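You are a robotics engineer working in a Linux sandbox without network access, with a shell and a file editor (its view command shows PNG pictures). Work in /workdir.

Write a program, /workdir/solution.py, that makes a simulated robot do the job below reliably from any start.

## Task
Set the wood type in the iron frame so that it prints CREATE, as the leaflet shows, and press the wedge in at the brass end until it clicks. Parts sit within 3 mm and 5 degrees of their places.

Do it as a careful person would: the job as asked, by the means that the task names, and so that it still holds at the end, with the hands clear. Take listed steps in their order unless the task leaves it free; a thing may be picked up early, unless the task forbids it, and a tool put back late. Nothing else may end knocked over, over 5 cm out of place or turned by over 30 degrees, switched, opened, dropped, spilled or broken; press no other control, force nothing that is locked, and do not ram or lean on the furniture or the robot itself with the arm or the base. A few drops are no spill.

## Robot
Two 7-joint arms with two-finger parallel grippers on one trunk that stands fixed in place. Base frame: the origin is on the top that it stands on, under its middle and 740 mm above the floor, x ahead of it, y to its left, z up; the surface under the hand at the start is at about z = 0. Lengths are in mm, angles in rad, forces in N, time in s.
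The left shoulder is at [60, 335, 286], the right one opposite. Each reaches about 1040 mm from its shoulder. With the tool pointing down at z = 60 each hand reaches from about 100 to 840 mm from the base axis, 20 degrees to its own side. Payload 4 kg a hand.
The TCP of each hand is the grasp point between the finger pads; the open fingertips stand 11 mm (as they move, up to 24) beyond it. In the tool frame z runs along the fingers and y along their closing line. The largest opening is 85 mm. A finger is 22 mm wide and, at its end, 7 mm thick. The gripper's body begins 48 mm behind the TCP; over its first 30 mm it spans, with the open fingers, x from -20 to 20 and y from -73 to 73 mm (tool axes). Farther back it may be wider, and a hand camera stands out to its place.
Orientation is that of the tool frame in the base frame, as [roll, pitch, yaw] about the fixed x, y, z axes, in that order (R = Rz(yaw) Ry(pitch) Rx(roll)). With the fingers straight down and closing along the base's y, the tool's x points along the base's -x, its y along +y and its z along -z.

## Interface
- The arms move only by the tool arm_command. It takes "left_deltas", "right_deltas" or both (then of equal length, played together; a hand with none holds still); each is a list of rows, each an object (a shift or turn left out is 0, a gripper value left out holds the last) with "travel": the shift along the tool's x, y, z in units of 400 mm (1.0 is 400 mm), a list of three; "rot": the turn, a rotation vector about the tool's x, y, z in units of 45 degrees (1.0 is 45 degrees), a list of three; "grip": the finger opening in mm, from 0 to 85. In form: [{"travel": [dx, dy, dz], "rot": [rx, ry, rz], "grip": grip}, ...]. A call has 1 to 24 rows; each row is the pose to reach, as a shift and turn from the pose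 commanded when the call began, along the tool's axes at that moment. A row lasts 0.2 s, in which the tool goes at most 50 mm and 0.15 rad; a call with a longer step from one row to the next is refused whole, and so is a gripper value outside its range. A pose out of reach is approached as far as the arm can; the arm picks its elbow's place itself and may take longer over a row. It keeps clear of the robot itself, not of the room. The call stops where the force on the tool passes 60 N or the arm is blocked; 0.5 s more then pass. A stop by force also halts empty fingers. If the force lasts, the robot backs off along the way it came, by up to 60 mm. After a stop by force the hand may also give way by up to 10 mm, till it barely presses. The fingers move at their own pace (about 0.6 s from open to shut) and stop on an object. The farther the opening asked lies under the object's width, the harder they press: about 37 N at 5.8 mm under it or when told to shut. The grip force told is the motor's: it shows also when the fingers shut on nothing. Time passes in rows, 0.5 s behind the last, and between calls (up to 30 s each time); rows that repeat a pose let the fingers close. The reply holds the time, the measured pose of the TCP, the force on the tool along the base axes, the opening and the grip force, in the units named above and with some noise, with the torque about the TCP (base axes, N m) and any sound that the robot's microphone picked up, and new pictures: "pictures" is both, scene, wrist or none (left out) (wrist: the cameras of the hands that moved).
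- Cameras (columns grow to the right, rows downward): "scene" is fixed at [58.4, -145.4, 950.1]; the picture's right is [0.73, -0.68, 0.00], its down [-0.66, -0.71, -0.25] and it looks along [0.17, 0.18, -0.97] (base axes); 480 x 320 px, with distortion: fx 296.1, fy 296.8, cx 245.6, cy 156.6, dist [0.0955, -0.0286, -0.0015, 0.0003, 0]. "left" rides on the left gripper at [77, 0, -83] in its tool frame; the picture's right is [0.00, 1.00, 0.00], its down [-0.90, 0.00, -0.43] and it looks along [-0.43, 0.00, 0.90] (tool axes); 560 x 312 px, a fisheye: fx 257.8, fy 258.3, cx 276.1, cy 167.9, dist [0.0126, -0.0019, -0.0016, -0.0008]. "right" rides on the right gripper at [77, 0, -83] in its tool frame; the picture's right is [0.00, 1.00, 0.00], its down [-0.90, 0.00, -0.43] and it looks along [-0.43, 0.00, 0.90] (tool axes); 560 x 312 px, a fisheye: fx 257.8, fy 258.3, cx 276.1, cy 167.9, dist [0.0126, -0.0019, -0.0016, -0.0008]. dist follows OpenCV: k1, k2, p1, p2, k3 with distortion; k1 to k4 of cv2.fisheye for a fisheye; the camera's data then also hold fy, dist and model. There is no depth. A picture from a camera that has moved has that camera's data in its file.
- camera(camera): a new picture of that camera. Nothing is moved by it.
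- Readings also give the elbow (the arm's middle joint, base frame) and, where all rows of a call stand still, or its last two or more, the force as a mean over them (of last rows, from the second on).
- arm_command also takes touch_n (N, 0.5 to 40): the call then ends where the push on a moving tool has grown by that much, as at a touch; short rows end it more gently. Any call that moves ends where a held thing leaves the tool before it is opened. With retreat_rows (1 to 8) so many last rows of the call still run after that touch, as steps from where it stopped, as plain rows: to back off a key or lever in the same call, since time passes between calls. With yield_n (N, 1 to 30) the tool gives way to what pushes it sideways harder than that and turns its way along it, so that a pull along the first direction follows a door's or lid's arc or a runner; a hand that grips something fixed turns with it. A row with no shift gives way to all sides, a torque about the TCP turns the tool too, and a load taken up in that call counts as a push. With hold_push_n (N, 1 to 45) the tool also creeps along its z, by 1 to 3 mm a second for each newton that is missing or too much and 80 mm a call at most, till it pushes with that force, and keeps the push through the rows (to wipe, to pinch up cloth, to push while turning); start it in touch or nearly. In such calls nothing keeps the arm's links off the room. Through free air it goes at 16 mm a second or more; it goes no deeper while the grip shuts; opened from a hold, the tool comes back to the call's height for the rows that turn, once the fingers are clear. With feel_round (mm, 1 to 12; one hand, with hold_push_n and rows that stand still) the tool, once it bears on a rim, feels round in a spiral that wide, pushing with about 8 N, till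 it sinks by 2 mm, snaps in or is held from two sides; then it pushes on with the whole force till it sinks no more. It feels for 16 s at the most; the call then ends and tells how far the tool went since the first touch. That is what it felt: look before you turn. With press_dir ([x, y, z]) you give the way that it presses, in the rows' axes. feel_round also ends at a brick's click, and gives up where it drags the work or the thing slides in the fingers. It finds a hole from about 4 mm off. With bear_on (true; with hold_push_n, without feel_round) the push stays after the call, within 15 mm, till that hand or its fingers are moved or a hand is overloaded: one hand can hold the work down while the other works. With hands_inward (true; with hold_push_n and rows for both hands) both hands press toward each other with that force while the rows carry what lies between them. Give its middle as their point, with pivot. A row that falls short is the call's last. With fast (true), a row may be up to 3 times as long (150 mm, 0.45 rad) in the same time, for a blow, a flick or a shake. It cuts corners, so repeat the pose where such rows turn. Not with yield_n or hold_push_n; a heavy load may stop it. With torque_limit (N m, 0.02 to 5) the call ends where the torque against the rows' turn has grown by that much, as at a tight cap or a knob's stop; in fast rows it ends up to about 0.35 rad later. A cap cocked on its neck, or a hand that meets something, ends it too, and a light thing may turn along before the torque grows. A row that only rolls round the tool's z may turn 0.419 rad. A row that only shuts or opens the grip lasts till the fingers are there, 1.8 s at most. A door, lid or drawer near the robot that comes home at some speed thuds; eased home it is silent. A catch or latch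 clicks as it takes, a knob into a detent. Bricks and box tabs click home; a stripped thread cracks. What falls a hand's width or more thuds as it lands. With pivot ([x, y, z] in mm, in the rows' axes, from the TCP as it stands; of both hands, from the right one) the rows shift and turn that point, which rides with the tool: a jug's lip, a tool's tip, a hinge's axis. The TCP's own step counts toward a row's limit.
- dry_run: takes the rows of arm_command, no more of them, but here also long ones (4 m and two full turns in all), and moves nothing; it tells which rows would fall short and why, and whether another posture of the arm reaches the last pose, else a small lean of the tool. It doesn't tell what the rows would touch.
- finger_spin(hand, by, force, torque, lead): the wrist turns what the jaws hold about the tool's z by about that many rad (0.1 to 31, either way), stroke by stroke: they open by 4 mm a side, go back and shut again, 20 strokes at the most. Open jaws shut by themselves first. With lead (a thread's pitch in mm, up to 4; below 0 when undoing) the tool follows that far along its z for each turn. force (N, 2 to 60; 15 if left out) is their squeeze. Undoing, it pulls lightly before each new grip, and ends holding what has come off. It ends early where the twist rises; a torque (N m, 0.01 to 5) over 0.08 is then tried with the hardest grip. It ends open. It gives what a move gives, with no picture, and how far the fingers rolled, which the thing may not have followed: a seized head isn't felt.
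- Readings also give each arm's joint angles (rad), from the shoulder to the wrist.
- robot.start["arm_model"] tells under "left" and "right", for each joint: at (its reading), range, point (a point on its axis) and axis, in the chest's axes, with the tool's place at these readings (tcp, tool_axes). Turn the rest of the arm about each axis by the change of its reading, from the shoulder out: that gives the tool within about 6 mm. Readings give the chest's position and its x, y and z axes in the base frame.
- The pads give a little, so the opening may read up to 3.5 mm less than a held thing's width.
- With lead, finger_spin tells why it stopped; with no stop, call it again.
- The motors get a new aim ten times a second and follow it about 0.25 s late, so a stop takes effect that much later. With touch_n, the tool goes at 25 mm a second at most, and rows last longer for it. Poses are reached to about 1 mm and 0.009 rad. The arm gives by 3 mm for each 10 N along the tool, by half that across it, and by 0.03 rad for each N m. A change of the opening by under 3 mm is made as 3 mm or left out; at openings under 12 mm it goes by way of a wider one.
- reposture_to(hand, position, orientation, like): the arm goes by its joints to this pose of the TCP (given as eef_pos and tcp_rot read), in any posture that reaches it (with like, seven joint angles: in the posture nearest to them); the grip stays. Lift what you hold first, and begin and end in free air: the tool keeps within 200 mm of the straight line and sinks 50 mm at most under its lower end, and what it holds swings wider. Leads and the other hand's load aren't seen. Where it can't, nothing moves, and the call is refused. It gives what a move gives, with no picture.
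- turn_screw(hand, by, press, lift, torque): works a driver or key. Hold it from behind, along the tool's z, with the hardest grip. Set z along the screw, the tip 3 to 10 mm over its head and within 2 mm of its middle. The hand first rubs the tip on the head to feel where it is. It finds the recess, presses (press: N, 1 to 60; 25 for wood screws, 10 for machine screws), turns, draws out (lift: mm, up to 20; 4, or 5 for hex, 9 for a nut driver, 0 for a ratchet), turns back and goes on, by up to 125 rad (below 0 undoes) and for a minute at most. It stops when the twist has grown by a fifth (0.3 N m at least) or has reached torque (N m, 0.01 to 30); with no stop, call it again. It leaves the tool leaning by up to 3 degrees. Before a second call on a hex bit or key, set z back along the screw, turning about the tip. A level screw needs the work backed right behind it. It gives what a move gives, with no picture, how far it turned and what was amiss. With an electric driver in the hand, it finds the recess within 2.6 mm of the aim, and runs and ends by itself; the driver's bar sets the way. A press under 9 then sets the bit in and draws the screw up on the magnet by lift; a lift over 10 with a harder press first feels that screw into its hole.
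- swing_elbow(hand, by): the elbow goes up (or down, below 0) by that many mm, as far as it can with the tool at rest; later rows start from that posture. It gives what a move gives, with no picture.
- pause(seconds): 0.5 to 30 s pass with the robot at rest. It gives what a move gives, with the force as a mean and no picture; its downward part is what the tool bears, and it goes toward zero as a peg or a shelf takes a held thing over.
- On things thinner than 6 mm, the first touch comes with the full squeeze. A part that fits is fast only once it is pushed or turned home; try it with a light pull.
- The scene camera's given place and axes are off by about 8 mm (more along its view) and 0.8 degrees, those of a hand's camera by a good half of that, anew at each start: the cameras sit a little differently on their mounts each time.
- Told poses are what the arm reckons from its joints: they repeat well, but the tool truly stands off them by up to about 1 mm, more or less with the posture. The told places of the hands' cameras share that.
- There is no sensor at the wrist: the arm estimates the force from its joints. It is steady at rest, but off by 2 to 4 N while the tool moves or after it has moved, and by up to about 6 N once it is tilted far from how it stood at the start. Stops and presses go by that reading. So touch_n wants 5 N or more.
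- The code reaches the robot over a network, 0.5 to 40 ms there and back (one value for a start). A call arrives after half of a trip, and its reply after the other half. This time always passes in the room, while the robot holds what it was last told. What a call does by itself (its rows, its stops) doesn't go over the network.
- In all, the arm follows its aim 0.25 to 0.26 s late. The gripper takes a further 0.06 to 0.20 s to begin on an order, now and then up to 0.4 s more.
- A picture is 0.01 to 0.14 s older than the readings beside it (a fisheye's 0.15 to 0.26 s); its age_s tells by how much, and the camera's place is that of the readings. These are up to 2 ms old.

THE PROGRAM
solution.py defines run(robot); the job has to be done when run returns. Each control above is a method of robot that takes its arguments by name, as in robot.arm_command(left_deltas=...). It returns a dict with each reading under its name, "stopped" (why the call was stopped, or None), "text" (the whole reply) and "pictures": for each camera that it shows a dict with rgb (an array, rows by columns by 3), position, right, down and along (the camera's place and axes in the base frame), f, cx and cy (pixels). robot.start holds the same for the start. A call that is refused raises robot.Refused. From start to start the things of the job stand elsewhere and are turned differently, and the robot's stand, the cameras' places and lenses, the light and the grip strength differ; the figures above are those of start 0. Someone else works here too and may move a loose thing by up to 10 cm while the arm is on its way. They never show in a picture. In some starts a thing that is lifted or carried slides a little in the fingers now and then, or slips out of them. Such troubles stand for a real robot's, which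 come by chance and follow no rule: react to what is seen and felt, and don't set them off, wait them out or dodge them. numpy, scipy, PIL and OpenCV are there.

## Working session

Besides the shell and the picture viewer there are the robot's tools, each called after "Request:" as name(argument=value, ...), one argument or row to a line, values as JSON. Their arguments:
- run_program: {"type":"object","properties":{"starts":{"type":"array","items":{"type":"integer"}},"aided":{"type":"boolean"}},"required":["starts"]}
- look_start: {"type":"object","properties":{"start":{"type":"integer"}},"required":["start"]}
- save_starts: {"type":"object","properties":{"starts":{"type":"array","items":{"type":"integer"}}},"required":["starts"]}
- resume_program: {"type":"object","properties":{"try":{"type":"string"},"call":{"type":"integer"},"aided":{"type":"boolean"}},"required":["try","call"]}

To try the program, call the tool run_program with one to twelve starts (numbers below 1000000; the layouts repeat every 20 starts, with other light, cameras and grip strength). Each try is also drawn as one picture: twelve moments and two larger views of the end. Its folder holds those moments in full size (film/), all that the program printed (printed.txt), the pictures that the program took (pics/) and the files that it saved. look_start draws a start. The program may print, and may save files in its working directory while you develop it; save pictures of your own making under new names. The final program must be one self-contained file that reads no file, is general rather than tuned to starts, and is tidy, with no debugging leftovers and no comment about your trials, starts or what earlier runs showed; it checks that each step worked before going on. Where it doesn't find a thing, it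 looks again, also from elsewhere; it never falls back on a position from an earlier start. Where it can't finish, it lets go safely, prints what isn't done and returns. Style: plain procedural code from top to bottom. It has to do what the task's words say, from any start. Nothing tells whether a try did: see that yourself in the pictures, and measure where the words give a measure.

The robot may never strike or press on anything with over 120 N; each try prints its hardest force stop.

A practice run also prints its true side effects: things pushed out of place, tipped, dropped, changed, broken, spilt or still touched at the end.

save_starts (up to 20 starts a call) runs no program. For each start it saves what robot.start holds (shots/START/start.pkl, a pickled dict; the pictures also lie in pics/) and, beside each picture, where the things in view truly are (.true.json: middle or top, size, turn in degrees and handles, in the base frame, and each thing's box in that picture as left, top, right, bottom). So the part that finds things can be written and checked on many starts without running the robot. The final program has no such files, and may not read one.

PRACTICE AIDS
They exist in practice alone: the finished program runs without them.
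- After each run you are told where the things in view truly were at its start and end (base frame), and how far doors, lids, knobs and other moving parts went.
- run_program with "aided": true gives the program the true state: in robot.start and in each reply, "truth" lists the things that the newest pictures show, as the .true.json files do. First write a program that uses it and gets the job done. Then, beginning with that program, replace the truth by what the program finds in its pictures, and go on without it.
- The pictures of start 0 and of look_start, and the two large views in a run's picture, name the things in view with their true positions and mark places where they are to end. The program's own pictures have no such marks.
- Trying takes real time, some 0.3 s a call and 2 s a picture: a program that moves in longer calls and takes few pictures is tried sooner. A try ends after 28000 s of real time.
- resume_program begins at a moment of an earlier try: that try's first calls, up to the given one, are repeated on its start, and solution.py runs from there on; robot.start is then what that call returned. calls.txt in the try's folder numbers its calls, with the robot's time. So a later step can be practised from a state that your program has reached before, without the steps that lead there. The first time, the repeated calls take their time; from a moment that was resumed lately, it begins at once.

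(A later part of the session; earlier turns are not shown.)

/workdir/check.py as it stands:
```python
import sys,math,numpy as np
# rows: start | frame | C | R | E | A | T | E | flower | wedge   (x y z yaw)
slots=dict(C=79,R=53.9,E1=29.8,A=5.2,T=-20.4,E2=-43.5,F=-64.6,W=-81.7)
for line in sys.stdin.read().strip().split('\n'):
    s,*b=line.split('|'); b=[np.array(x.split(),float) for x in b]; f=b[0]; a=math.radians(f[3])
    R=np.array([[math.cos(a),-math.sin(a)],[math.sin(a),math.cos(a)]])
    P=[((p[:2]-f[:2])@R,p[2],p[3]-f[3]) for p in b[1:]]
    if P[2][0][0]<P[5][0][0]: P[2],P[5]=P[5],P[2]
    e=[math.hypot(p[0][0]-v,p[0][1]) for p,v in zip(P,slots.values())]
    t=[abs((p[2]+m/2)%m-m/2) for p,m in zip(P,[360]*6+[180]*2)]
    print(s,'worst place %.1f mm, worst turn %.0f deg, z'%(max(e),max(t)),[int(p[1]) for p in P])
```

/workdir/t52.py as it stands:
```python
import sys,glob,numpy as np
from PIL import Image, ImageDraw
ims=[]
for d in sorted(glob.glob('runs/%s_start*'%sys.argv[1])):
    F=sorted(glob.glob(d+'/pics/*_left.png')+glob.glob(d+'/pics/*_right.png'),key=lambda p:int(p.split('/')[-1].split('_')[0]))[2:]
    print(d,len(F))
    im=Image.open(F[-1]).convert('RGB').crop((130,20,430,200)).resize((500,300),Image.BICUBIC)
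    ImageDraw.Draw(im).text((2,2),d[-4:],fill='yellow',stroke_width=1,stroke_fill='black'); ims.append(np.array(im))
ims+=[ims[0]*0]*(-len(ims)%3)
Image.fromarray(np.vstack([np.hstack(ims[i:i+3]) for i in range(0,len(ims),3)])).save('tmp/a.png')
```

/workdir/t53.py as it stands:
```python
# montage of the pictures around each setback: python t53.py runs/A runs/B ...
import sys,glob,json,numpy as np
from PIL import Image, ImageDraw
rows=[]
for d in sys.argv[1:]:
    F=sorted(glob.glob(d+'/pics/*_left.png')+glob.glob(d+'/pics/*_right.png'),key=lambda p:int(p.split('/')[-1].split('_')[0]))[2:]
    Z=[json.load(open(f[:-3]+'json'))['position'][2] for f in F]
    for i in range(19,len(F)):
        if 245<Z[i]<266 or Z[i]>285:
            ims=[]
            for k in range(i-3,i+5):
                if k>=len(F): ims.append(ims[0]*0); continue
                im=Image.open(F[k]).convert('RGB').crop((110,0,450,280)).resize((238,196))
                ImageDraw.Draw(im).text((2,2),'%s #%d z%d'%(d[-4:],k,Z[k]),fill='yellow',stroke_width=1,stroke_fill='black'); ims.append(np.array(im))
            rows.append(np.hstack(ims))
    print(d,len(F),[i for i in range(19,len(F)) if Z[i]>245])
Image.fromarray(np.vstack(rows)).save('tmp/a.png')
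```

```bash
cd /workdir && python check.py <<'EOF'
83410|321 20 9 -166|245 1 20 -166|269 7 20 -166|364 31 20 -166|316 19 20 -166|341 25 20 -166|292 13 20 -166|384 36 20 -166|401 40 19 14
83411|237 19 9 130|187 78 20 130|203 59 20 130|266 -15 20 130|234 22 20 130|250 3 20 130|218 41 20 130|279 -31 20 -50|291 -45 19 -49
83412|211 48 9 19|285 74 20 19|261 66 20 20|170 33 20 20|216 49 20 20|192 41 20 20|239 58 20 20|150 26 20 -160|133 20 19 -160
83413|265 5 9 -137|208 -49 20 -137|226 -32 20 -137|298 35 20 -137|262 2 20 -137|280 19 20 -137|244 -15 20 -137|313 49 20 43|326 62 19 -137
83414|279 19 9 -49|330 -40 20 -49|314 -21 20 -49|250 52 20 -49|282 15 20 -49|265 35 20 -49|298 -3 20 -49|236 68 20 131|225 82 19 -48
83415|285 29 9 -22|358 -1 20 -22|335 9 20 -22|245 46 20 -22|290 27 20 -22|266 37 20 -22|312 18 20 -22|225 54 20 158|209 61 19 158
83416|287 76 9 138|229 129 20 138|248 112 20 138|320 46 20 138|283 79 20 138|302 62 20 138|265 96 20 138|335 33 20 -42|349 21 19 -42
83417|270 -3 9 28|339 34 20 28|317 22 20 28|231 -23 20 28|274 0 20 28|252 -13 20 28|296 11 20 28|212 -33 20 -152|197 -41 19 -152
83418|323 91 9 11|399 106 20 11|375 101 20 11|279 83 20 11|327 92 20 11|302 87 20 11|351 97 20 11|258 79 20 11|241 76 19 -169
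83419|216 15 9 69|245 88 20 69|236 65 20 69|200 -26 20 68|218 19 20 68|209 -5 20 68|227 42 20 69|193 -46 20 -112|186 -62 19 -111
EOF
python t52.py 050 && cp tmp/a.png tmp/b.png && python t53.py runs/050_start*
```

```text
83410 worst place 0.9 mm, worst turn 0 deg, z [20, 20, 20, 20, 20, 20, 20, 19]
83411 worst place 2.1 mm, worst turn 1 deg, z [20, 20, 20, 20, 20, 20, 20, 19]
83412 worst place 1.6 mm, worst turn 1 deg, z [20, 20, 20, 20, 20, 20, 20, 19]
83413 worst place 1.8 mm, worst turn 0 deg, z [20, 20, 20, 20, 20, 20, 20, 19]
83414 worst place 1.4 mm, worst turn 1 deg, z [20, 20, 20, 20, 20, 20, 20, 19]
83415 worst place 1.4 mm, worst turn 0 deg, z [20, 20, 20, 20, 20, 20, 20, 19]
83416 worst place 1.3 mm, worst turn 0 deg, z [20, 20, 20, 20, 20, 20, 20, 19]
83417 worst place 1.0 mm, worst turn 0 deg, z [20, 20, 20, 20, 20, 20, 20, 19]
83418 worst place 1.9 mm, worst turn 0 deg, z [20, 20, 20, 20, 20, 20, 20, 19]
83419 worst place 1.0 mm, worst turn 1 deg, z [20, 20, 20, 20, 20, 20, 20, 19]
runs/050_start83410 54
runs/050_start83411 47
runs/050_start83412 54
runs/050_start83413 54
runs/050_start83414 54
runs/050_start83415 47
runs/050_start83416 54
runs/050_start83417 61
runs/050_start83418 47
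runs/050_start83419 47
runs/050_start83410 54 [37]
runs/050_start83411 47 []
runs/050_start83412 54 [31]
runs/050_start83413 54 [19]
runs/050_start83414 54 [19]
runs/050_start83415 47 []
runs/050_start83416 54 [28]
runs/050_start83417 61 [25, 32]
runs/050_start83418 47 []
runs/050_start83419 47 []
```

View /workdir/tmp/b.png

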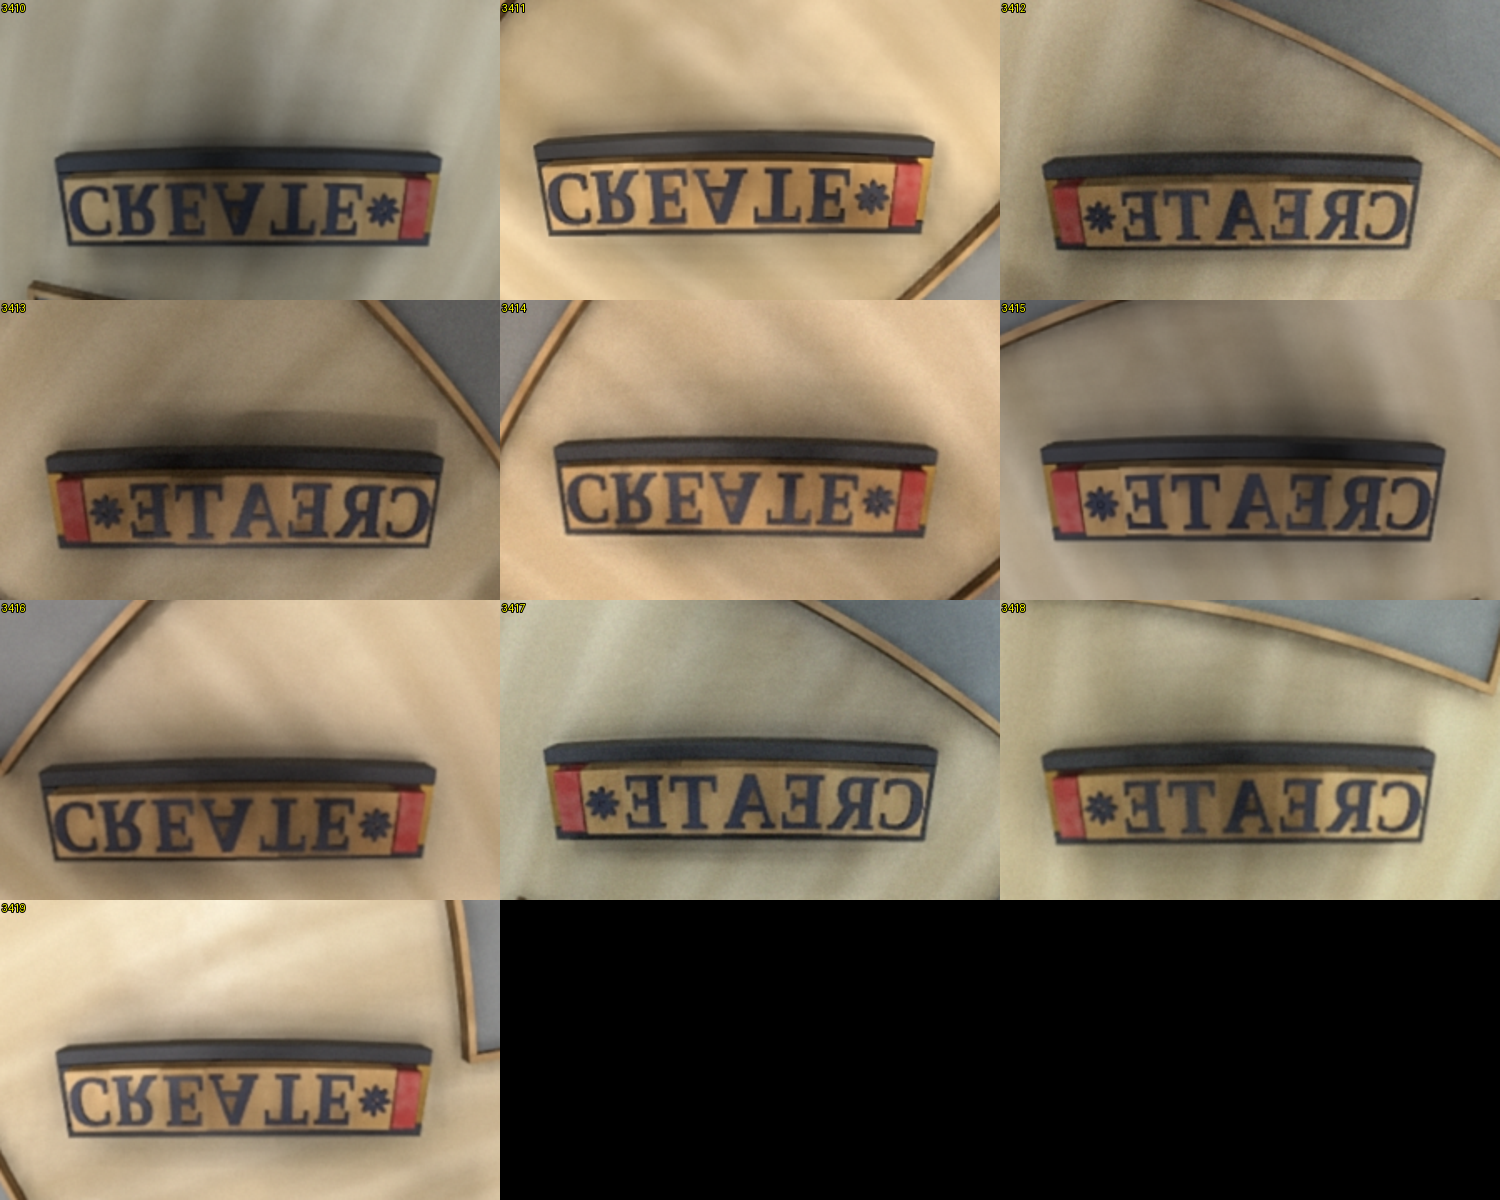

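View /workdir/tmp/a.png

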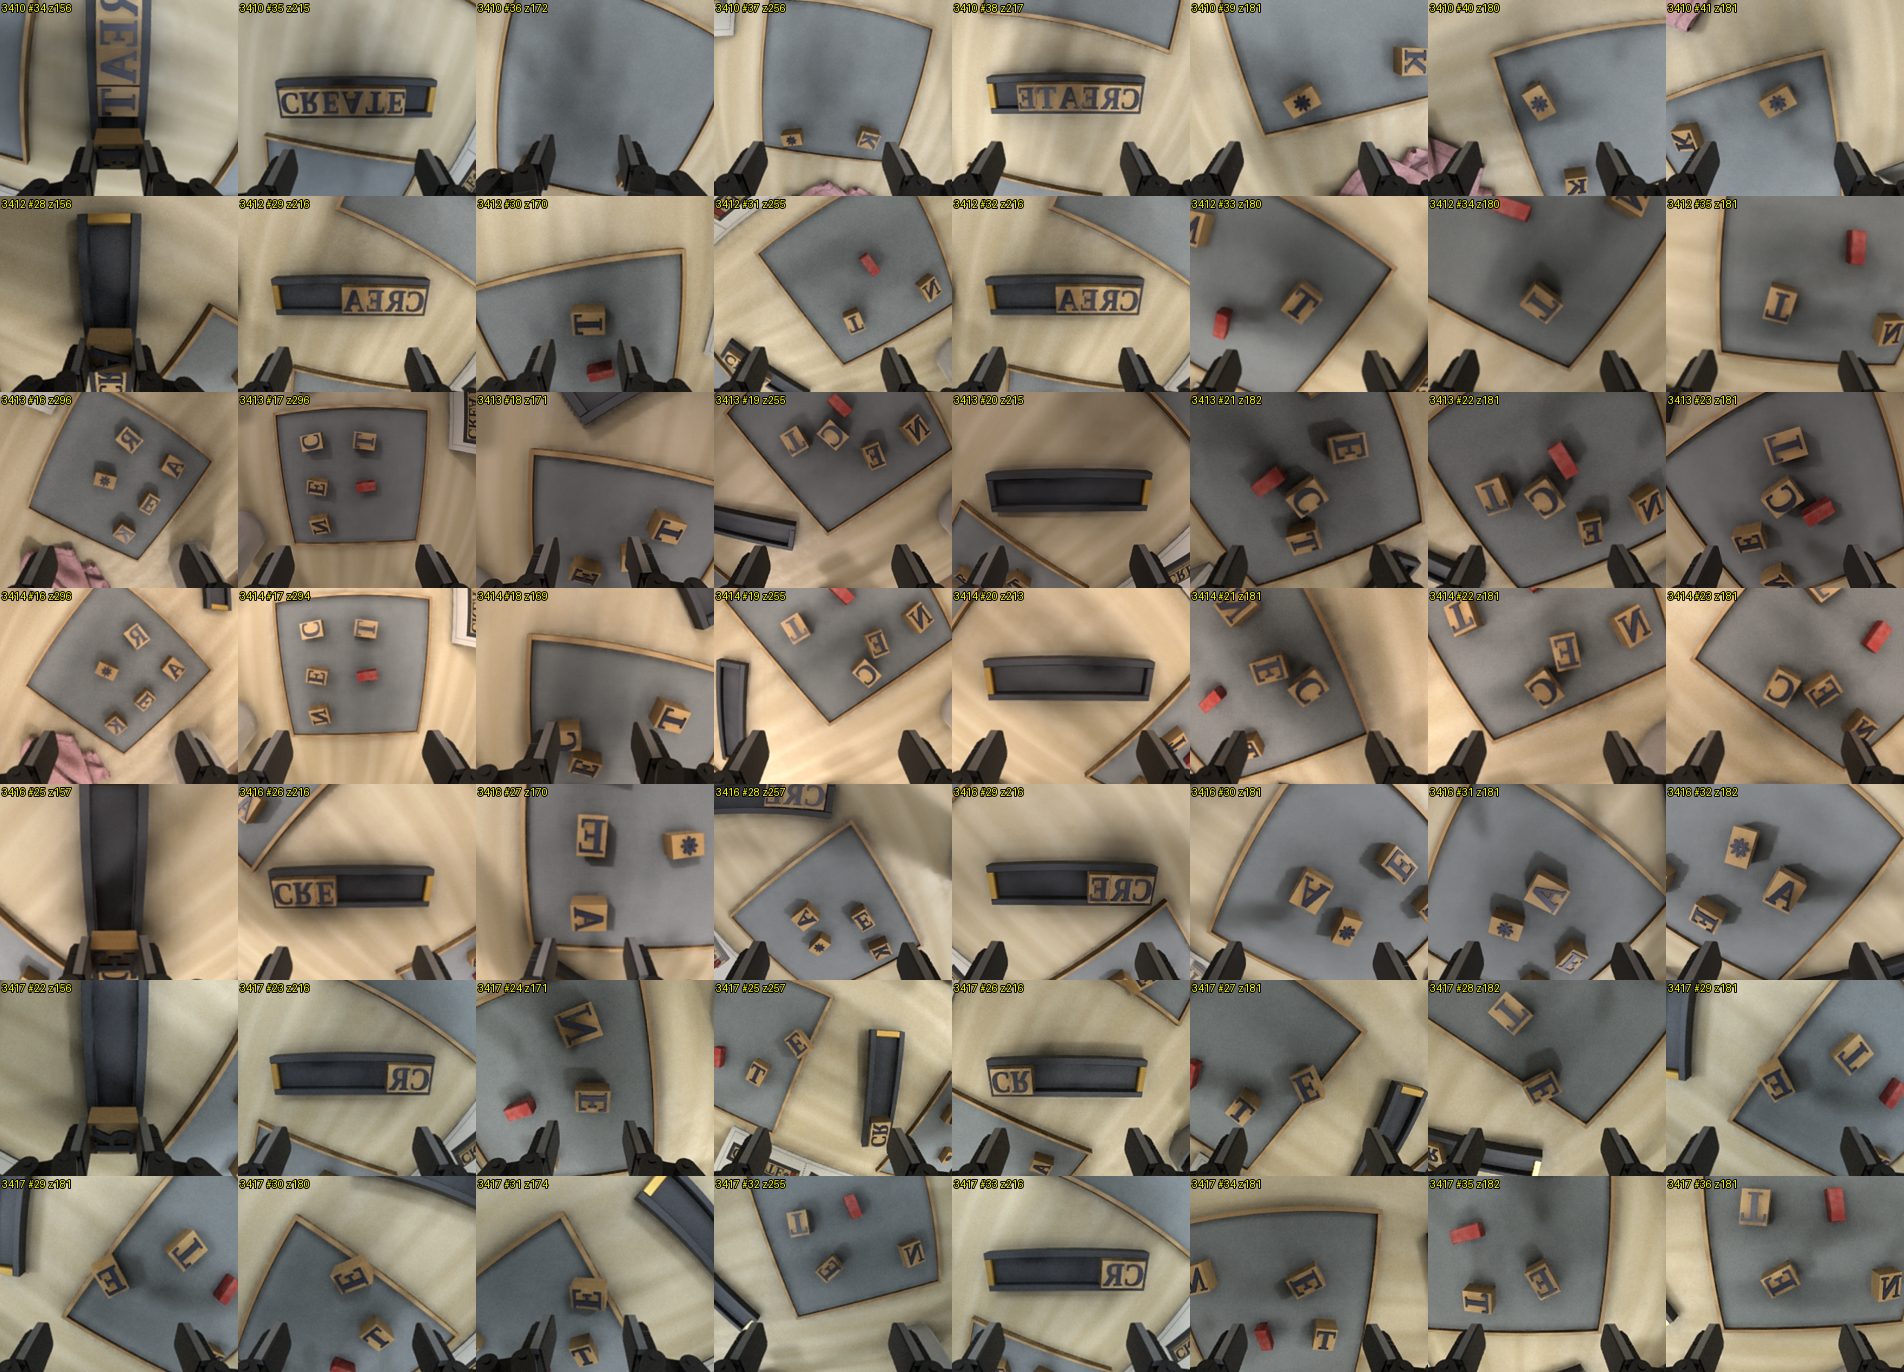

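Request:
run_program(
  starts=[61140,61141,61142,61003,61144,61005,61106,61027,61028,61129],
)

```text
start 61140: the program ran to its end; ended at 470 s after 374 calls; force stops 0; side effects: none; picture: runs/051_start61140/film.png
truly, at the start (base frame, mm): iron type frame middle [239.0, -23.0, 9.0], turned -20.0 degrees; letter c block middle [223.0, -156.0, 17.0], turned -87.0 degrees; letter r block middle [320.0, 230.0, 17.0], turned -96.0 degrees; letter e block middle [233.0, 295.0, 17.0], turned 4.0 degrees; letter a block middle [240.0, 223.0, 17.0], turned -82.0 degrees; letter t block middle [301.0, -163.0, 17.0], turned 79.0 degrees; letter e block middle [221.0, -228.0, 17.0], turned -105.0 degrees; flower block middle [315.0, 302.0, 17.0], turned -71.0 degrees; red wedge middle [299.0, -235.0, 16.0], turned -85.0 degrees; word stamp leaflet middle [549.0, -75.0, 133.0], turned -95.0 degrees; wedge tray middle [279.0, -229.0, 6.0], turned -93.0 degrees; letter tray middle [295.0, 299.0, 6.0], turned -86.0 degrees; letter n block middle [215.0, -298.0, 17.0], turned -84.0 degrees; letter k block middle [234.0, 365.0, 17.0], turned -93.0 degrees
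truly, at the end (base frame, mm): iron type frame middle [239.0, -23.0, 9.0], turned -20.0 degrees; letter c block middle [313.0, -50.0, 20.0], turned -20.0 degrees; letter r block middle [289.0, -42.0, 20.0], turned -20.0 degrees; letter e block middle [197.0, -9.0, 20.0], turned -20.0 degrees; letter a block middle [243.0, -25.0, 20.0], turned -20.0 degrees; letter t block middle [219.0, -17.0, 20.0], turned -20.0 degrees; letter e block middle [266.0, -33.0, 20.0], turned -20.0 degrees; flower block middle [178.0, -2.0, 20.0], turned 160.0 degrees; red wedge middle [161.0, 5.0, 19.0], turned 160.0 degrees; pink t-shirt middle [265.0, 557.0, 22.0], its own corners (two of the hem, then the upper outer ends) [[288.0, 507.0, 3.0], [259.0, 561.0, 2.0], [327.0, 590.0, 1.0], [150.0, 513.0, 2.0]], the middle of its top edge [230.0, 602.0, 2.0], 22% lying open; letter k block middle [234.0, 365.0, 17.0], turned -93.0 degrees
CREATE is set and the wedge has clicked.

start 61141: the program ran to its end; ended at 476 s after 377 calls; force stops 0; side effects: none; picture: runs/051_start61141/film.png
truly, at the start (base frame, mm): iron type frame middle [305.0, 68.0, 9.0], turned -169.0 degrees; letter c block middle [265.0, -168.0, 17.0], turned -86.0 degrees; letter r block middle [356.0, 270.0, 17.0], turned -102.0 degrees; letter e block middle [276.0, 343.0, 17.0], turned -2.0 degrees; letter a block middle [276.0, 271.0, 17.0], turned -88.0 degrees; letter t block middle [343.0, -172.0, 17.0], turned 80.0 degrees; letter e block middle [265.0, -240.0, 17.0], turned -104.0 degrees; flower block middle [358.0, 342.0, 17.0], turned -77.0 degrees; red wedge middle [342.0, -244.0, 16.0], turned -84.0 degrees; word stamp leaflet middle [592.0, 105.0, 133.0],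 turned -87.0 degrees; wedge tray middle [323.0, -240.0, 6.0], turned -92.0 degrees; letter tray middle [338.0, 341.0, 6.0], turned -92.0 degrees; letter n block middle [260.0, -310.0, 17.0], turned -83.0 degrees; letter k block middle [284.0, 413.0, 17.0], turned -99.0 degrees
truly, at the end (base frame, mm): iron type frame middle [305.0, 68.0, 9.0], turned -169.0 degrees; letter c block middle [228.0, 53.0, 20.0], turned -169.0 degrees; letter r block middle [253.0, 58.0, 20.0], turned -169.0 degrees; letter e block middle [348.0, 77.0, 20.0], turned -169.0 degrees; letter a block middle [300.0, 67.0, 20.0], turned -169.0 degrees; letter t block middle [325.0, 72.0, 20.0], turned -169.0 degrees; letter e block middle [276.0, 62.0, 20.0], turned -169.0 degrees; flower block middle [369.0, 81.0, 20.0], turned -169.0 degrees; red wedge middle [386.0, 84.0, 19.0], turned 11.0 degrees; letter k block middle [284.0, 413.0, 17.0], turned -99.0 degrees; letter tray middle [338.0, 341.0, 6.0], turned -92.0 degrees; pink t-shirt middle [315.0, 607.0, 22.0], its own corners (two of the hem, then the upper outer ends) [[338.0, 556.0, 3.0], [309.0, 611.0, 2.0], [377.0, 639.0, 1.0], [200.0, 563.0, 2.0]], the middle of its top edge [280.0, 652.0, 2.0], 22% lying open
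CREATE is set and the wedge has clicked.

start 61142: the program ran to its end; ended at 473 s after 367 calls; force stops 0; side effects: none; picture: runs/051_start61142/film.png
truly, at the start (base frame, mm): iron type frame middle [228.0, 1.0, 9.0], turned 110.0 degrees; letter c block middle [215.0, -226.0, 17.0], turned -77.0 degrees; letter r block middle [293.0, 179.0, 17.0], turned -101.0 degrees; letter e block middle [212.0, 250.0, 17.0], turned -1.0 degrees; letter a block middle [213.0, 178.0, 17.0], turned -87.0 degrees; letter t block middle [293.0, -219.0, 17.0], turned 89.0 degrees; letter e block middle [225.0, -297.0, 17.0], turned -95.0 degrees; flower block middle [294.0, 251.0, 17.0], turned -76.0 degrees; red wedge middle [303.0, -290.0, 16.0], turned -75.0 degrees; word stamp leaflet middle [545.0, -11.0, 133.0], turned -89.0 degrees; letter tray middle [274.0, 249.0, 6.0], turned -91.0 degrees; letter k block middle [219.0, 320.0, 17.0], turned -98.0 degrees; wedge tray middle [283.0, -289.0, 6.0], turned -83.0 degrees; letter n block middle [231.0, -367.0, 17.0], turned -74.0 degrees
truly, at the end (base frame, mm): iron type frame middle [228.0, 2.0, 9.0], turned 110.0 degrees; letter c block middle [200.0, 75.0, 20.0], turned 110.0 degrees; letter r block middle [209.0, 51.0, 20.0], turned 110.0 degrees; letter e block middle [243.0, -40.0, 20.0], turned 110.0 degrees; letter a block middle [226.0, 6.0, 20.0], turned 110.0 degrees; letter t block middle [235.0, -18.0, 20.0], turned 110.0 degrees; letter e block middle [217.0, 29.0, 20.0], turned 110.0 degrees; flower block middle [250.0, -60.0, 20.0], turned -70.0 degrees; red wedge middle [256.0, -76.0, 19.0], turned -70.0 degrees; pink t-shirt middle [265.0, 557.0, 22.0], its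 own corners (two of the hem, then the upper outer ends) [[288.0, 507.0, 3.0], [259.0, 561.0, 2.0], [327.0, 590.0, 1.0], [150.0, 513.0, 2.0]], the middle of its top edge [230.0, 602.0, 2.0], 22% lying open
CREATE is set and the wedge has clicked.

start 61003: the program ran to its end; ended at 518 s after 402 calls; force stops 0; side effects: none; picture: runs/051_start61003/film.png
truly, at the start (base frame, mm): iron type frame middle [288.0, 13.0, 9.0], turned -75.0 degrees; letter c block middle [245.0, -171.0, 17.0], turned -87.0 degrees; letter r block middle [306.0, 208.0, 17.0], turned -102.0 degrees; letter e block middle [227.0, 281.0, 17.0], turned -2.0 degrees; letter a block middle [226.0, 209.0, 17.0], turned -88.0 degrees; letter t block middle [323.0, -176.0, 17.0], turned 79.0 degrees; letter e block middle [244.0, -243.0, 17.0], turned -105.0 degrees; flower block middle [309.0, 280.0, 17.0], turned -77.0 degrees; red wedge middle [322.0, -248.0, 16.0], turned -85.0 degrees; word stamp leaflet middle [564.0, -26.0, 133.0], turned -91.0 degrees; wedge tray middle [302.0, -243.0, 6.0], turned -93.0 degrees; letter n block middle [239.0, -313.0, 17.0], turned -84.0 degrees; letter tray middle [289.0, 279.0, 6.0], turned -92.0 degrees; letter k block middle [236.0, 351.0, 17.0], turned -99.0 degrees
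truly, at the end (base frame, mm): iron type frame middle [288.0, 12.0, 9.0], turned -75.0 degrees; letter c block middle [309.0, -63.0, 20.0], turned -75.0 degrees; letter r block middle [302.0, -39.0, 20.0], turned -75.0 degrees; letter e block middle [276.0, 55.0, 20.0], turned -75.0 degrees; letter a block middle [289.0, 8.0, 20.0], turned -75.0 degrees; letter t block middle [282.0, 33.0, 20.0], turned -75.0 degrees; letter e block middle [295.0, -16.0, 20.0], turned -75.0 degrees; flower block middle [271.0, 75.0, 20.0], turned -75.0 degrees; red wedge middle [266.0, 92.0, 19.0], turned -75.0 degrees; pink t-shirt middle [265.0, 557.0, 22.0], its own corners (two of the hem, then the upper outer ends) [[288.0, 507.0, 3.0], [259.0, 561.0, 2.0], [327.0, 590.0, 1.0], [150.0, 513.0, 2.0]], the middle of its top edge [230.0, 602.0, 2.0], 22% lying open
CREATE is set and the wedge has clicked.

start 61144: the program ran to its end; ended at 448 s after 362 calls; force stops 0; side effects: none; picture: runs/051_start61144/film.png
truly, at the start (base frame, mm): iron type frame middle [278.0, 43.0, 9.0], turned -142.0 degrees; letter c block middle [272.0, -120.0, 17.0], turned -88.0 degrees; letter r block middle [364.0, 211.0, 17.0], turned -95.0 degrees; letter e block middle [276.0, 274.0, 17.0], turned 5.0 degrees; letter a block middle [284.0, 203.0, 17.0], turned -81.0 degrees; letter t block middle [350.0, -128.0, 17.0], turned 78.0 degrees; letter e block middle [268.0, -192.0, 17.0], turned -106.0 degrees; flower block middle [358.0, 283.0, 17.0], turned -70.0 degrees; red wedge middle [346.0, -200.0, 16.0], turned -86.0 degrees; letter tray middle [338.0, 279.0, 6.0], turned -85.0 degrees; word stamp leaflet middle [605.0, -33.0, 133.0], turned -92.0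 degrees; wedge tray middle [326.0, -194.0, 6.0], turned -94.0 degrees; letter k block middle [276.0, 345.0, 17.0], turned -92.0 degrees; letter n block middle [261.0, -261.0, 17.0], turned -85.0 degrees; pink t-shirt middle [315.0, 607.0, 22.0], its own corners (two of the hem, then the upper outer ends) [[338.0, 557.0, 3.0], [309.0, 611.0, 2.0], [377.0, 640.0, 1.0], [200.0, 563.0, 2.0]], the middle of its top edge [280.0, 652.0, 2.0], 22% lying open
truly, at the end (base frame, mm): iron type frame middle [277.0, 42.0, 9.0], turned -142.0 degrees; letter c block middle [215.0, -6.0, 20.0], turned -142.0 degrees; letter r block middle [235.0, 9.0, 20.0], turned -142.0 degrees; letter e block middle [312.0, 69.0, 20.0], turned -142.0 degrees; letter a block middle [274.0, 39.0, 20.0], turned -142.0 degrees; letter t block middle [294.0, 54.0, 20.0], turned -142.0 degrees; letter e block middle [254.0, 24.0, 20.0], turned -142.0 degrees; flower block middle [329.0, 81.0, 20.0], turned 38.0 degrees; red wedge middle [343.0, 92.0, 19.0], turned 38.0 degrees; pink t-shirt middle [315.0, 607.0, 22.0], its own corners (two of the hem, then the upper outer ends) [[338.0, 557.0, 3.0], [309.0, 611.0, 2.0], [377.0, 640.0, 1.0], [200.0, 563.0, 2.0]], the middle of its top edge [280.0, 652.0, 2.0], 22% lying open; letter k block middle [276.0, 345.0, 17.0], turned -92.0 degrees
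CREATE is set and the wedge has clicked.

start 61005: the program ran to its end; ended at 537 s after 416 calls; force stops 0; side effects: none; picture: runs/051_start61005/film.png
truly, at the start (base frame, mm): iron type frame middle [307.0, 49.0, 9.0], turned 138.0 degrees; letter c block middle [287.0, -153.0, 17.0], turned -92.0 degrees; letter r block middle [351.0, 277.0, 17.0], turned -106.0 degrees; letter e block middle [277.0, 355.0, 17.0], turned -6.0 degrees; letter a block middle [271.0, 284.0, 17.0], turned -92.0 degrees; letter t block middle [364.0, -166.0, 17.0], turned 74.0 degrees; letter e block middle [279.0, -225.0, 17.0], turned -110.0 degrees; flower block middle [359.0, 348.0, 17.0], turned -81.0 degrees; red wedge middle [356.0, -238.0, 16.0], turned -90.0 degrees; word stamp leaflet middle [611.0, 103.0, 133.0], turned -90.0 degrees; letter tray middle [339.0, 349.0, 6.0], turned -96.0 degrees; wedge tray middle [337.0, -231.0, 6.0], turned -98.0 degrees; letter k block middle [291.0, 424.0, 17.0], turned -103.0 degrees; letter n block middle [267.0, -294.0, 17.0], turned -89.0 degrees; pink t-shirt middle [315.0, 607.0, 22.0], its own corners (two of the hem, then the upper outer ends) [[338.0, 556.0, 3.0], [309.0, 611.0, 2.0], [377.0, 639.0, 1.0], [200.0, 563.0, 2.0]], the middle of its top edge [280.0, 652.0, 2.0], 22% lying open
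truly, at the end (base frame, mm): iron type frame middle [307.0, 49.0, 9.0], turned 138.0 degrees; letter c block middle [249.0, 101.0, 20.0], turned 138.0 degrees; letter r block middle [268.0, 85.0, 20.0], turned 138.0 degrees; letter e block middle [340.0, 19.0, 20.0], turned 138.0 degrees; letter a block middle [303.0, 52.0, 20.0], turned 138.0 degrees; letter t block middle [323.0, 35.0, 20.0], turned 138.0 degrees; letter e block middle [286.0, 69.0, 20.0], turned 138.0 degrees; flower block middle [356.0, 5.0, 20.0], turned -42.0 degrees; red wedge middle [369.0, -7.0, 19.0], turned -42.0 degrees; letter k block middle [291.0, 424.0, 17.0], turned -103.0 degrees; letter tray middle [339.0, 349.0, 6.0], turned -96.0 degrees; pink t-shirt middle [315.0, 607.0, 22.0], its own corners (two of the hem, then the upper outer ends) [[338.0, 556.0, 3.0], [309.0, 611.0, 2.0], [377.0, 639.0, 1.0], [200.0, 563.0, 2.0]], the middle of its top edge [280.0, 652.0, 2.0], 22% lying open
CREATE is set and the wedge has clicked.

start 61106: the program ran to its end; ended at 568 s after 425 calls; force stops 0; side effects: none; picture: runs/051_start61106/film.png
truly, at the start (base frame, mm): iron type frame middle [292.0, 65.0, 9.0], turned 88.0 degrees; letter c block middle [268.0, -176.0, 17.0], turned -82.0 degrees; letter r block middle [360.0, 275.0, 17.0], turned -95.0 degrees; letter e block middle [273.0, 337.0, 17.0], turned 5.0 degrees; letter a block middle [281.0, 266.0, 17.0], turned -81.0 degrees; letter t block middle [346.0, -176.0, 17.0], turned 84.0 degrees; letter e block middle [272.0, -248.0, 17.0], turned -100.0 degrees; flower block middle [354.0, 346.0, 17.0], turned -70.0 degrees; red wedge middle [350.0, -248.0, 16.0], turned -80.0 degrees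; word stamp leaflet middle [584.0, 39.0, 133.0], turned -90.0 degrees; letter tray middle [334.0, 343.0, 6.0], turned -85.0 degrees; wedge tray middle [330.0, -244.0, 6.0], turned -88.0 degrees; letter n block middle [272.0, -318.0, 17.0], turned -79.0 degrees; letter k block middle [272.0, 407.0, 17.0], turned -92.0 degrees
truly, at the end (base frame, mm): iron type frame middle [292.0, 66.0, 9.0], turned 88.0 degrees; letter c block middle [295.0, 144.0, 20.0], turned 88.0 degrees; letter r block middle [293.0, 119.0, 20.0], turned 88.0 degrees; letter e block middle [291.0, 21.0, 20.0], turned 88.0 degrees; letter a block middle [292.0, 70.0, 20.0], turned 88.0 degrees; letter t block middle [292.0, 45.0, 20.0], turned 88.0 degrees; letter e block middle [293.0, 95.0, 20.0], turned 88.0 degrees; flower block middle [290.0, 0.0, 20.0], turned -92.0 degrees; red wedge middle [290.0, -17.0, 19.0], turned -92.0 degrees; letter k block middle [272.0, 407.0, 17.0], turned -92.0 degrees; letter tray middle [334.0, 343.0, 6.0], turned -85.0 degrees; pink t-shirt middle [315.0, 607.0, 22.0], its own corners (two of the hem, then the upper outer ends) [[338.0, 557.0, 3.0], [309.0, 611.0, 2.0], [377.0, 640.0, 1.0], [200.0, 563.0, 2.0]], the middle of its top edge [280.0, 652.0, 2.0], 22% lying open; letter n block middle [272.0, -318.0, 17.0], turned -79.0 degrees
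CREATE is set and the wedge has clicked.

start 61027: the program ran to its end; ended at 618 s after 521 calls; force stops 0; side effects: none; picture: runs/051_start61027/film.png
truly, at the start (base frame, mm): iron type frame middle [372.0, 108.0, 9.0], turned -20.0 degrees; letter c block middle [295.0, -143.0, 17.0], turned -87.0 degrees; letter r block middle [362.0, 258.0, 17.0], turned -92.0 degrees; letter e block middle [271.0, 317.0, 17.0], turned 8.0 degrees; letter a block middle [283.0, 246.0, 17.0], turned -78.0 degrees; letter t block middle [373.0, -148.0, 17.0], turned 79.0 degrees; letter e block middle [294.0, -215.0, 17.0], turned -105.0 degrees; flower block middle [352.0, 330.0, 17.0], turned -67.0 degrees; red wedge middle [372.0, -220.0, 16.0], turned -85.0 degrees; wedge tray middle [352.0, -215.0, 6.0], turned -93.0 degrees; word stamp leaflet middle [612.0, 17.0, 133.0], turned -89.0 degrees; letter n block middle [289.0, -285.0, 17.0], turned -84.0 degrees; letter tray middle [333.0, 325.0, 6.0], turned -82.0 degrees; letter k block middle [268.0, 387.0, 17.0], turned -89.0 degrees
truly, at the end (base frame, mm): iron type frame middle [372.0, 109.0, 9.0], turned -20.0 degrees; letter c block middle [446.0, 82.0, 20.0], turned -20.0 degrees; letter r block middle [422.0, 90.0, 20.0], turned -20.0 degrees; letter e block middle [331.0, 124.0, 20.0], turned -20.0 degrees; letter a block middle [377.0, 107.0, 20.0], turned -20.0 degrees; letter t block middle [353.0, 116.0, 20.0], turned -20.0 degrees; letter e block middle [400.0, 98.0, 20.0], turned -20.0 degrees; flower block middle [311.0, 131.0, 20.0], turned 160.0 degrees; red wedge middle [294.0, 137.0, 19.0], turned 159.0 degrees; letter k block middle [268.0, 387.0, 17.0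], turned -89.0 degrees; pink t-shirt middle [315.0, 607.0, 22.0], its own corners (two of the hem, then the upper outer ends) [[338.0, 556.0, 3.0], [309.0, 611.0, 2.0], [377.0, 639.0, 1.0], [200.0, 563.0, 2.0]], the middle of its top edge [280.0, 652.0, 2.0], 22% lying open; letter tray middle [333.0, 325.0, 6.0], turned -82.0 degrees
CREATE is set and the wedge has clicked.

start 61028: the program ran to its end; ended at 472 s after 373 calls; force stops 0; side effects: none; picture: runs/051_start61028/film.png
truly, at the start (base frame, mm): iron type frame middle [260.0, 60.0, 9.0], turned 59.0 degrees; letter c block middle [271.0, -182.0, 17.0], turned -76.0 degrees; letter r block middle [359.0, 266.0, 17.0], turned -104.0 degrees; letter e block middle [281.0, 341.0, 17.0], turned -4.0 degrees; letter a block middle [279.0, 269.0, 17.0], turned -90.0 degrees; letter t block middle [348.0, -173.0, 17.0], turned 90.0 degrees; letter e block middle [283.0, -253.0, 17.0], turned -94.0 degrees; flower block middle [363.0, 338.0, 17.0], turned -79.0 degrees; red wedge middle [361.0, -244.0, 16.0], turned -74.0 degrees; word stamp leaflet middle [603.0, 26.0, 133.0], turned -92.0 degrees; wedge tray middle [340.0, -243.0, 6.0], turned -82.0 degrees; letter n block middle [291.0, -323.0, 17.0], turned -73.0 degrees; letter tray middle [343.0, 337.0, 6.0], turned -94.0 degrees; letter k block middle [291.0, 411.0, 17.0], turned -101.0 degrees
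truly, at the end (base frame, mm): iron type frame middle [260.0, 60.0, 9.0], turned 59.0 degrees; letter c block middle [300.0, 127.0, 20.0], turned 59.0 degrees; letter r block middle [287.0, 106.0, 20.0], turned 59.0 degrees; letter e block middle [237.0, 22.0, 20.0], turned 59.0 degrees; letter a block middle [262.0, 64.0, 20.0], turned 59.0 degrees; letter t block middle [249.0, 42.0, 20.0], turned 59.0 degrees; letter e block middle [275.0, 85.0, 20.0], turned 59.0 degrees; flower block middle [226.0, 4.0, 20.0], turned -121.0 degrees; red wedge middle [217.0, -11.0, 19.0], turned -121.0 degrees; letter k block middle [291.0, 411.0, 17.0], turned -101.0 degrees; letter tray middle [343.0, 337.0, 6.0], turned -94.0 degrees; pink t-shirt middle [315.0, 607.0, 22.0], its own corners (two of the hem, then the upper outer ends) [[338.0, 556.0, 3.0], [309.0, 611.0, 2.0], [377.0, 639.0, 1.0], [200.0, 563.0, 2.0]], the middle of its top edge [280.0, 652.0, 2.0], 22% lying open; letter n block middle [291.0, -323.0, 17.0], turned -73.0 degrees
CREATE is set and the wedge has clicked.

start 61129: the program ran to its end; ended at 563 s after 430 calls; force stops 0; side effects: none; picture: runs/051_start61129/film.png
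truly, at the start (base frame, mm): iron type frame middle [253.0, 11.0, 9.0], turned -180.0 degrees; letter c block middle [241.0, -178.0, 17.0], turned -85.0 degrees; letter r block middle [314.0, 231.0, 17.0], turned -97.0 degrees; letter e block middle [229.0, 296.0, 17.0], turned 3.0 degrees; letter a block middle [234.0, 224.0, 17.0], turned -83.0 degrees; letter t block middle [319.0, -182.0, 17.0], turned 81.0 degrees; letter e block middle [241.0, -250.0, 17.0], turned -103.0 degrees; flower block middle [310.0, 302.0, 17.0], turned -72.0 degrees; red wedge middle [319.0, -254.0, 16.0], turned -83.0 degrees; word stamp leaflet middle [546.0, -52.0, 133.0], turned -90.0 degrees; letter tray middle [291.0, 299.0, 6.0], turned -87.0 degrees; wedge tray middle [299.0, -250.0, 6.0], turned -91.0 degrees; letter n block middle [238.0, -320.0, 17.0], turned -82.0 degrees; letter k block middle [231.0, 366.0, 17.0], turned -94.0 degrees
truly, at the end (base frame, mm): iron type frame middle [253.0, 11.0, 9.0], turned -180.0 degrees; letter c block middle [175.0, 11.0, 20.0], turned -180.0 degrees; letter r block middle [200.0, 11.0, 20.0], turned -180.0 degrees; letter e block middle [297.0, 11.0, 20.0], turned -180.0 degrees; letter a block middle [248.0, 11.0, 20.0], turned -180.0 degrees; letter t block middle [274.0, 11.0, 20.0], turned -180.0 degrees; letter e block middle [224.0, 11.0, 20.0], turned -180.0 degrees; flower block middle [318.0, 11.0, 20.0], turned 0.0 degrees; red wedge middle [336.0, 11.0, 19.0], turned 0.0 degrees; pink t-shirt middle [265.0, 557.0, 22.0], its own corners (two of the hem, then the upper outer ends) [[288.0, 506.0, 3.0], [259.0, 561.0, 2.0], [327.0, 589.0, 1.0], [150.0, 513.0, 2.0]], the middle of its top edge [230.0, 602.0,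 2.0], 22% lying open
CREATE is set and the wedge has clicked.
```

```bash
cd /workdir && cmp solution.py bak/final_v5.py && echo same && python check.py <<EOF
61140|239 -23 9 -20|313 -50 20 -20|289 -42 20 -20|197 -9 20 -20|243 -25 20 -20|219 -17 20 -20|266 -33 20 -20|178 -2 20 160|161 5 19 160
61141|305 68 9 -169|228 53 20 -169|253 58 20 -169|348 77 20 -169|300 67 20 -169|325 72 20 -169|276 62 20 -169|369 81 20 -169|386 84 19 11
61142|228 2 9 110|200 75 20 110|209 51 20 110|243 -40 20 110|226 6 20 110|235 -18 20 110|217 29 20 110|250 -60 20 -70|256 -76 19 -70
61003|288 12 9 -75|309 -63 20 -75|302 -39 20 -75|276 55 20 -75|289 8 20 -75|282 33 20 -75|295 -16 20 -75|271 75 20 -75|266 92 19 -75
61144|277 42 9 -142|215 -6 20 -142|235 9 20 -142|312 69 20 -142|274 39 20 -142|294 54 20 -142|254 24 20 -142|329 81 20 38|343 92 19 38
61005|307 49 9 138|249 101 20 138|268 85 20 138|340 19 20 138|303 52 20 138|323 35 20 138|286 69 20 138|356 5 20 -42|369 -7 19 -42
61106|292 66 9 88|295 144 20 88|293 119 20 88|291 21 20 88|292 70 20 88|292 45 20 88|293 95 20 88|290 0 20 -92|290 -17 19 -92
61027|372 109 9 -20|446 82 20 -20|422 90 20 -20|331 124 20 -20|377 107 20 -20|353 116 20 -20|400 98 20 -20|311 131 20 160|294 137 19 159
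61028|260 60 9 59|300 127 20 59|287 106 20 59|237 22 20 59|262 64 20 59|249 42 20 59|275 85 20 59|226 4 20 -121|217 -11 19 -121
61129|253 11 9 -180|175 11 20 -180|200 11 20 -180|297 11 20 -180|248 11 20 -180|274 11 20 -180|224 11 20 -180|318 11 20 0|336 11 19 0
EOF
cat check.py; cat t52.py; cat t53.py; ls runs | grep ^051
```

```text
same
61140 worst place 1.4 mm, worst turn 0 deg, z [20, 20, 20, 20, 20, 20, 20, 19]
61141 worst place 1.0 mm, worst turn 0 deg, z [20, 20, 20, 20, 20, 20, 20, 19]
61142 worst place 1.7 mm, worst turn 0 deg, z [20, 20, 20, 20, 20, 20, 20, 19]
61003 worst place 1.5 mm, worst turn 0 deg, z [20, 20, 20, 20, 20, 20, 20, 19]
61144 worst place 1.6 mm, worst turn 0 deg, z [20, 20, 20, 20, 20, 20, 20, 19]
61005 worst place 1.9 mm, worst turn 0 deg, z [20, 20, 20, 20, 20, 20, 20, 19]
61106 worst place 1.6 mm, worst turn 0 deg, z [20, 20, 20, 20, 20, 20, 20, 19]
61027 worst place 1.2 mm, worst turn 1 deg, z [20, 20, 20, 20, 20, 20, 20, 19]
61028 worst place 1.3 mm, worst turn 0 deg, z [20, 20, 20, 20, 20, 20, 20, 19]
61129 worst place 1.3 mm, worst turn 0 deg, z [20, 20, 20, 20, 20, 20, 20, 19]
import sys,math,numpy as np
# rows: start | frame | C | R | E | A | T | E | flower | wedge   (x y z yaw)
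slots=dict(C=79,R=53.9,E1=29.8,A=5.2,T=-20.4,E2=-43.5,F=-64.6,W=-81.7)
for line in sys.stdin.read().strip().split('\n'):
    s,*b=line.split('|'); b=[np.array(x.split(),float) for x in b]; f=b[0]; a=math.radians(f[3])
    R=np.array([[math.cos(a),-math.sin(a)],[math.sin(a),math.cos(a)]])
    P=[((p[:2]-f[:2])@R,p[2],p[3]-f[3]) for p in b[1:]]
    if P[2][0][0]<P[5][0][0]: P[2],P[5]=P[5],P[2]
    e=[math.hypot(p[0][0]-v,p[0][1]) for p,v in zip(P,slots.values())]
    t=[abs((p[2]+m/2)%m-m/2) for p,m in zip(P,[360]*6+[180]*2)]
    print(s,'worst place %.1f mm, worst turn %.0f deg, z'%(max(e),max(t)),[int(p[1]) for p in P])
import sys,glob,numpy as np
from PIL import Image, ImageDraw
ims=[]
for d in sorted(glob.glob('runs/%s_start*'%sys.argv[1])):
    F=sorted(glob.glob(d+'/pics/*_left.png')+glob.glob(d+'/pics/*_right.png'),key=lambda p:int(p.split('/')[-1].split('_')[0]))[2:]
    print(d,len(F))
    im=Image.open(F[-1]).convert('RGB').crop((130,20,430,200)).resize((500,300),Image.BICUBIC)
    ImageDraw.Draw(im).text((2,2),d[-4:],fill='yellow',stroke_width=1,stroke_fill='black'); ims.append(np.array(im))
ims+=[ims[0]*0]*(-len(ims)%3)
Image.fromarray(np.vstack([np.hstack(ims[i:i+3]) for i in range(0,len(ims),3)])).save('tmp/a.png')
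# montage of the pictures around each setback: python t53.py runs/A runs/B ...
import sys,glob,json,numpy as np
from PIL import Image, ImageDraw
rows=[]
for d in sys.argv[1:]:
    F=sorted(glob.glob(d+'/pics/*_left.png')+glob.glob(d+'/pics/*_right.png'),key=lambda p:int(p.split('/')[-1].split('_')[0]))[2:]
    Z=[json.load(open(f[:-3]+'json'))['position'][2] for f in F]
    for i in range(19,len(F)):
        if 245<Z[i]<266 or Z[i]>285:
            ims=[]
            for k in range(i-3,i+5):
                if k>=len(F): ims.append(ims[0]*0); continue
                im=Image.open(F[k]).convert('RGB').crop((110,0,450,280)).resize((238,196))
                ImageDraw.Draw(im).text((2,2),'%s #%d z%d'%(d[-4:],k,Z[k]),fill='yellow',stroke_width=1,stroke_fill='black'); ims.append(np.array(im))
            rows.append(np.hstack(ims))
    print(d,len(F),[i for i in range(19,len(F)) if Z[i]>245])
Image.fromarray(np.vstack(rows)).save('tmp/a.png')
051_start61003
051_start61005
051_start61027
051_start61028
051_start61106
051_start61129
051_start61140
051_start61141
051_start61142
051_start61144
```

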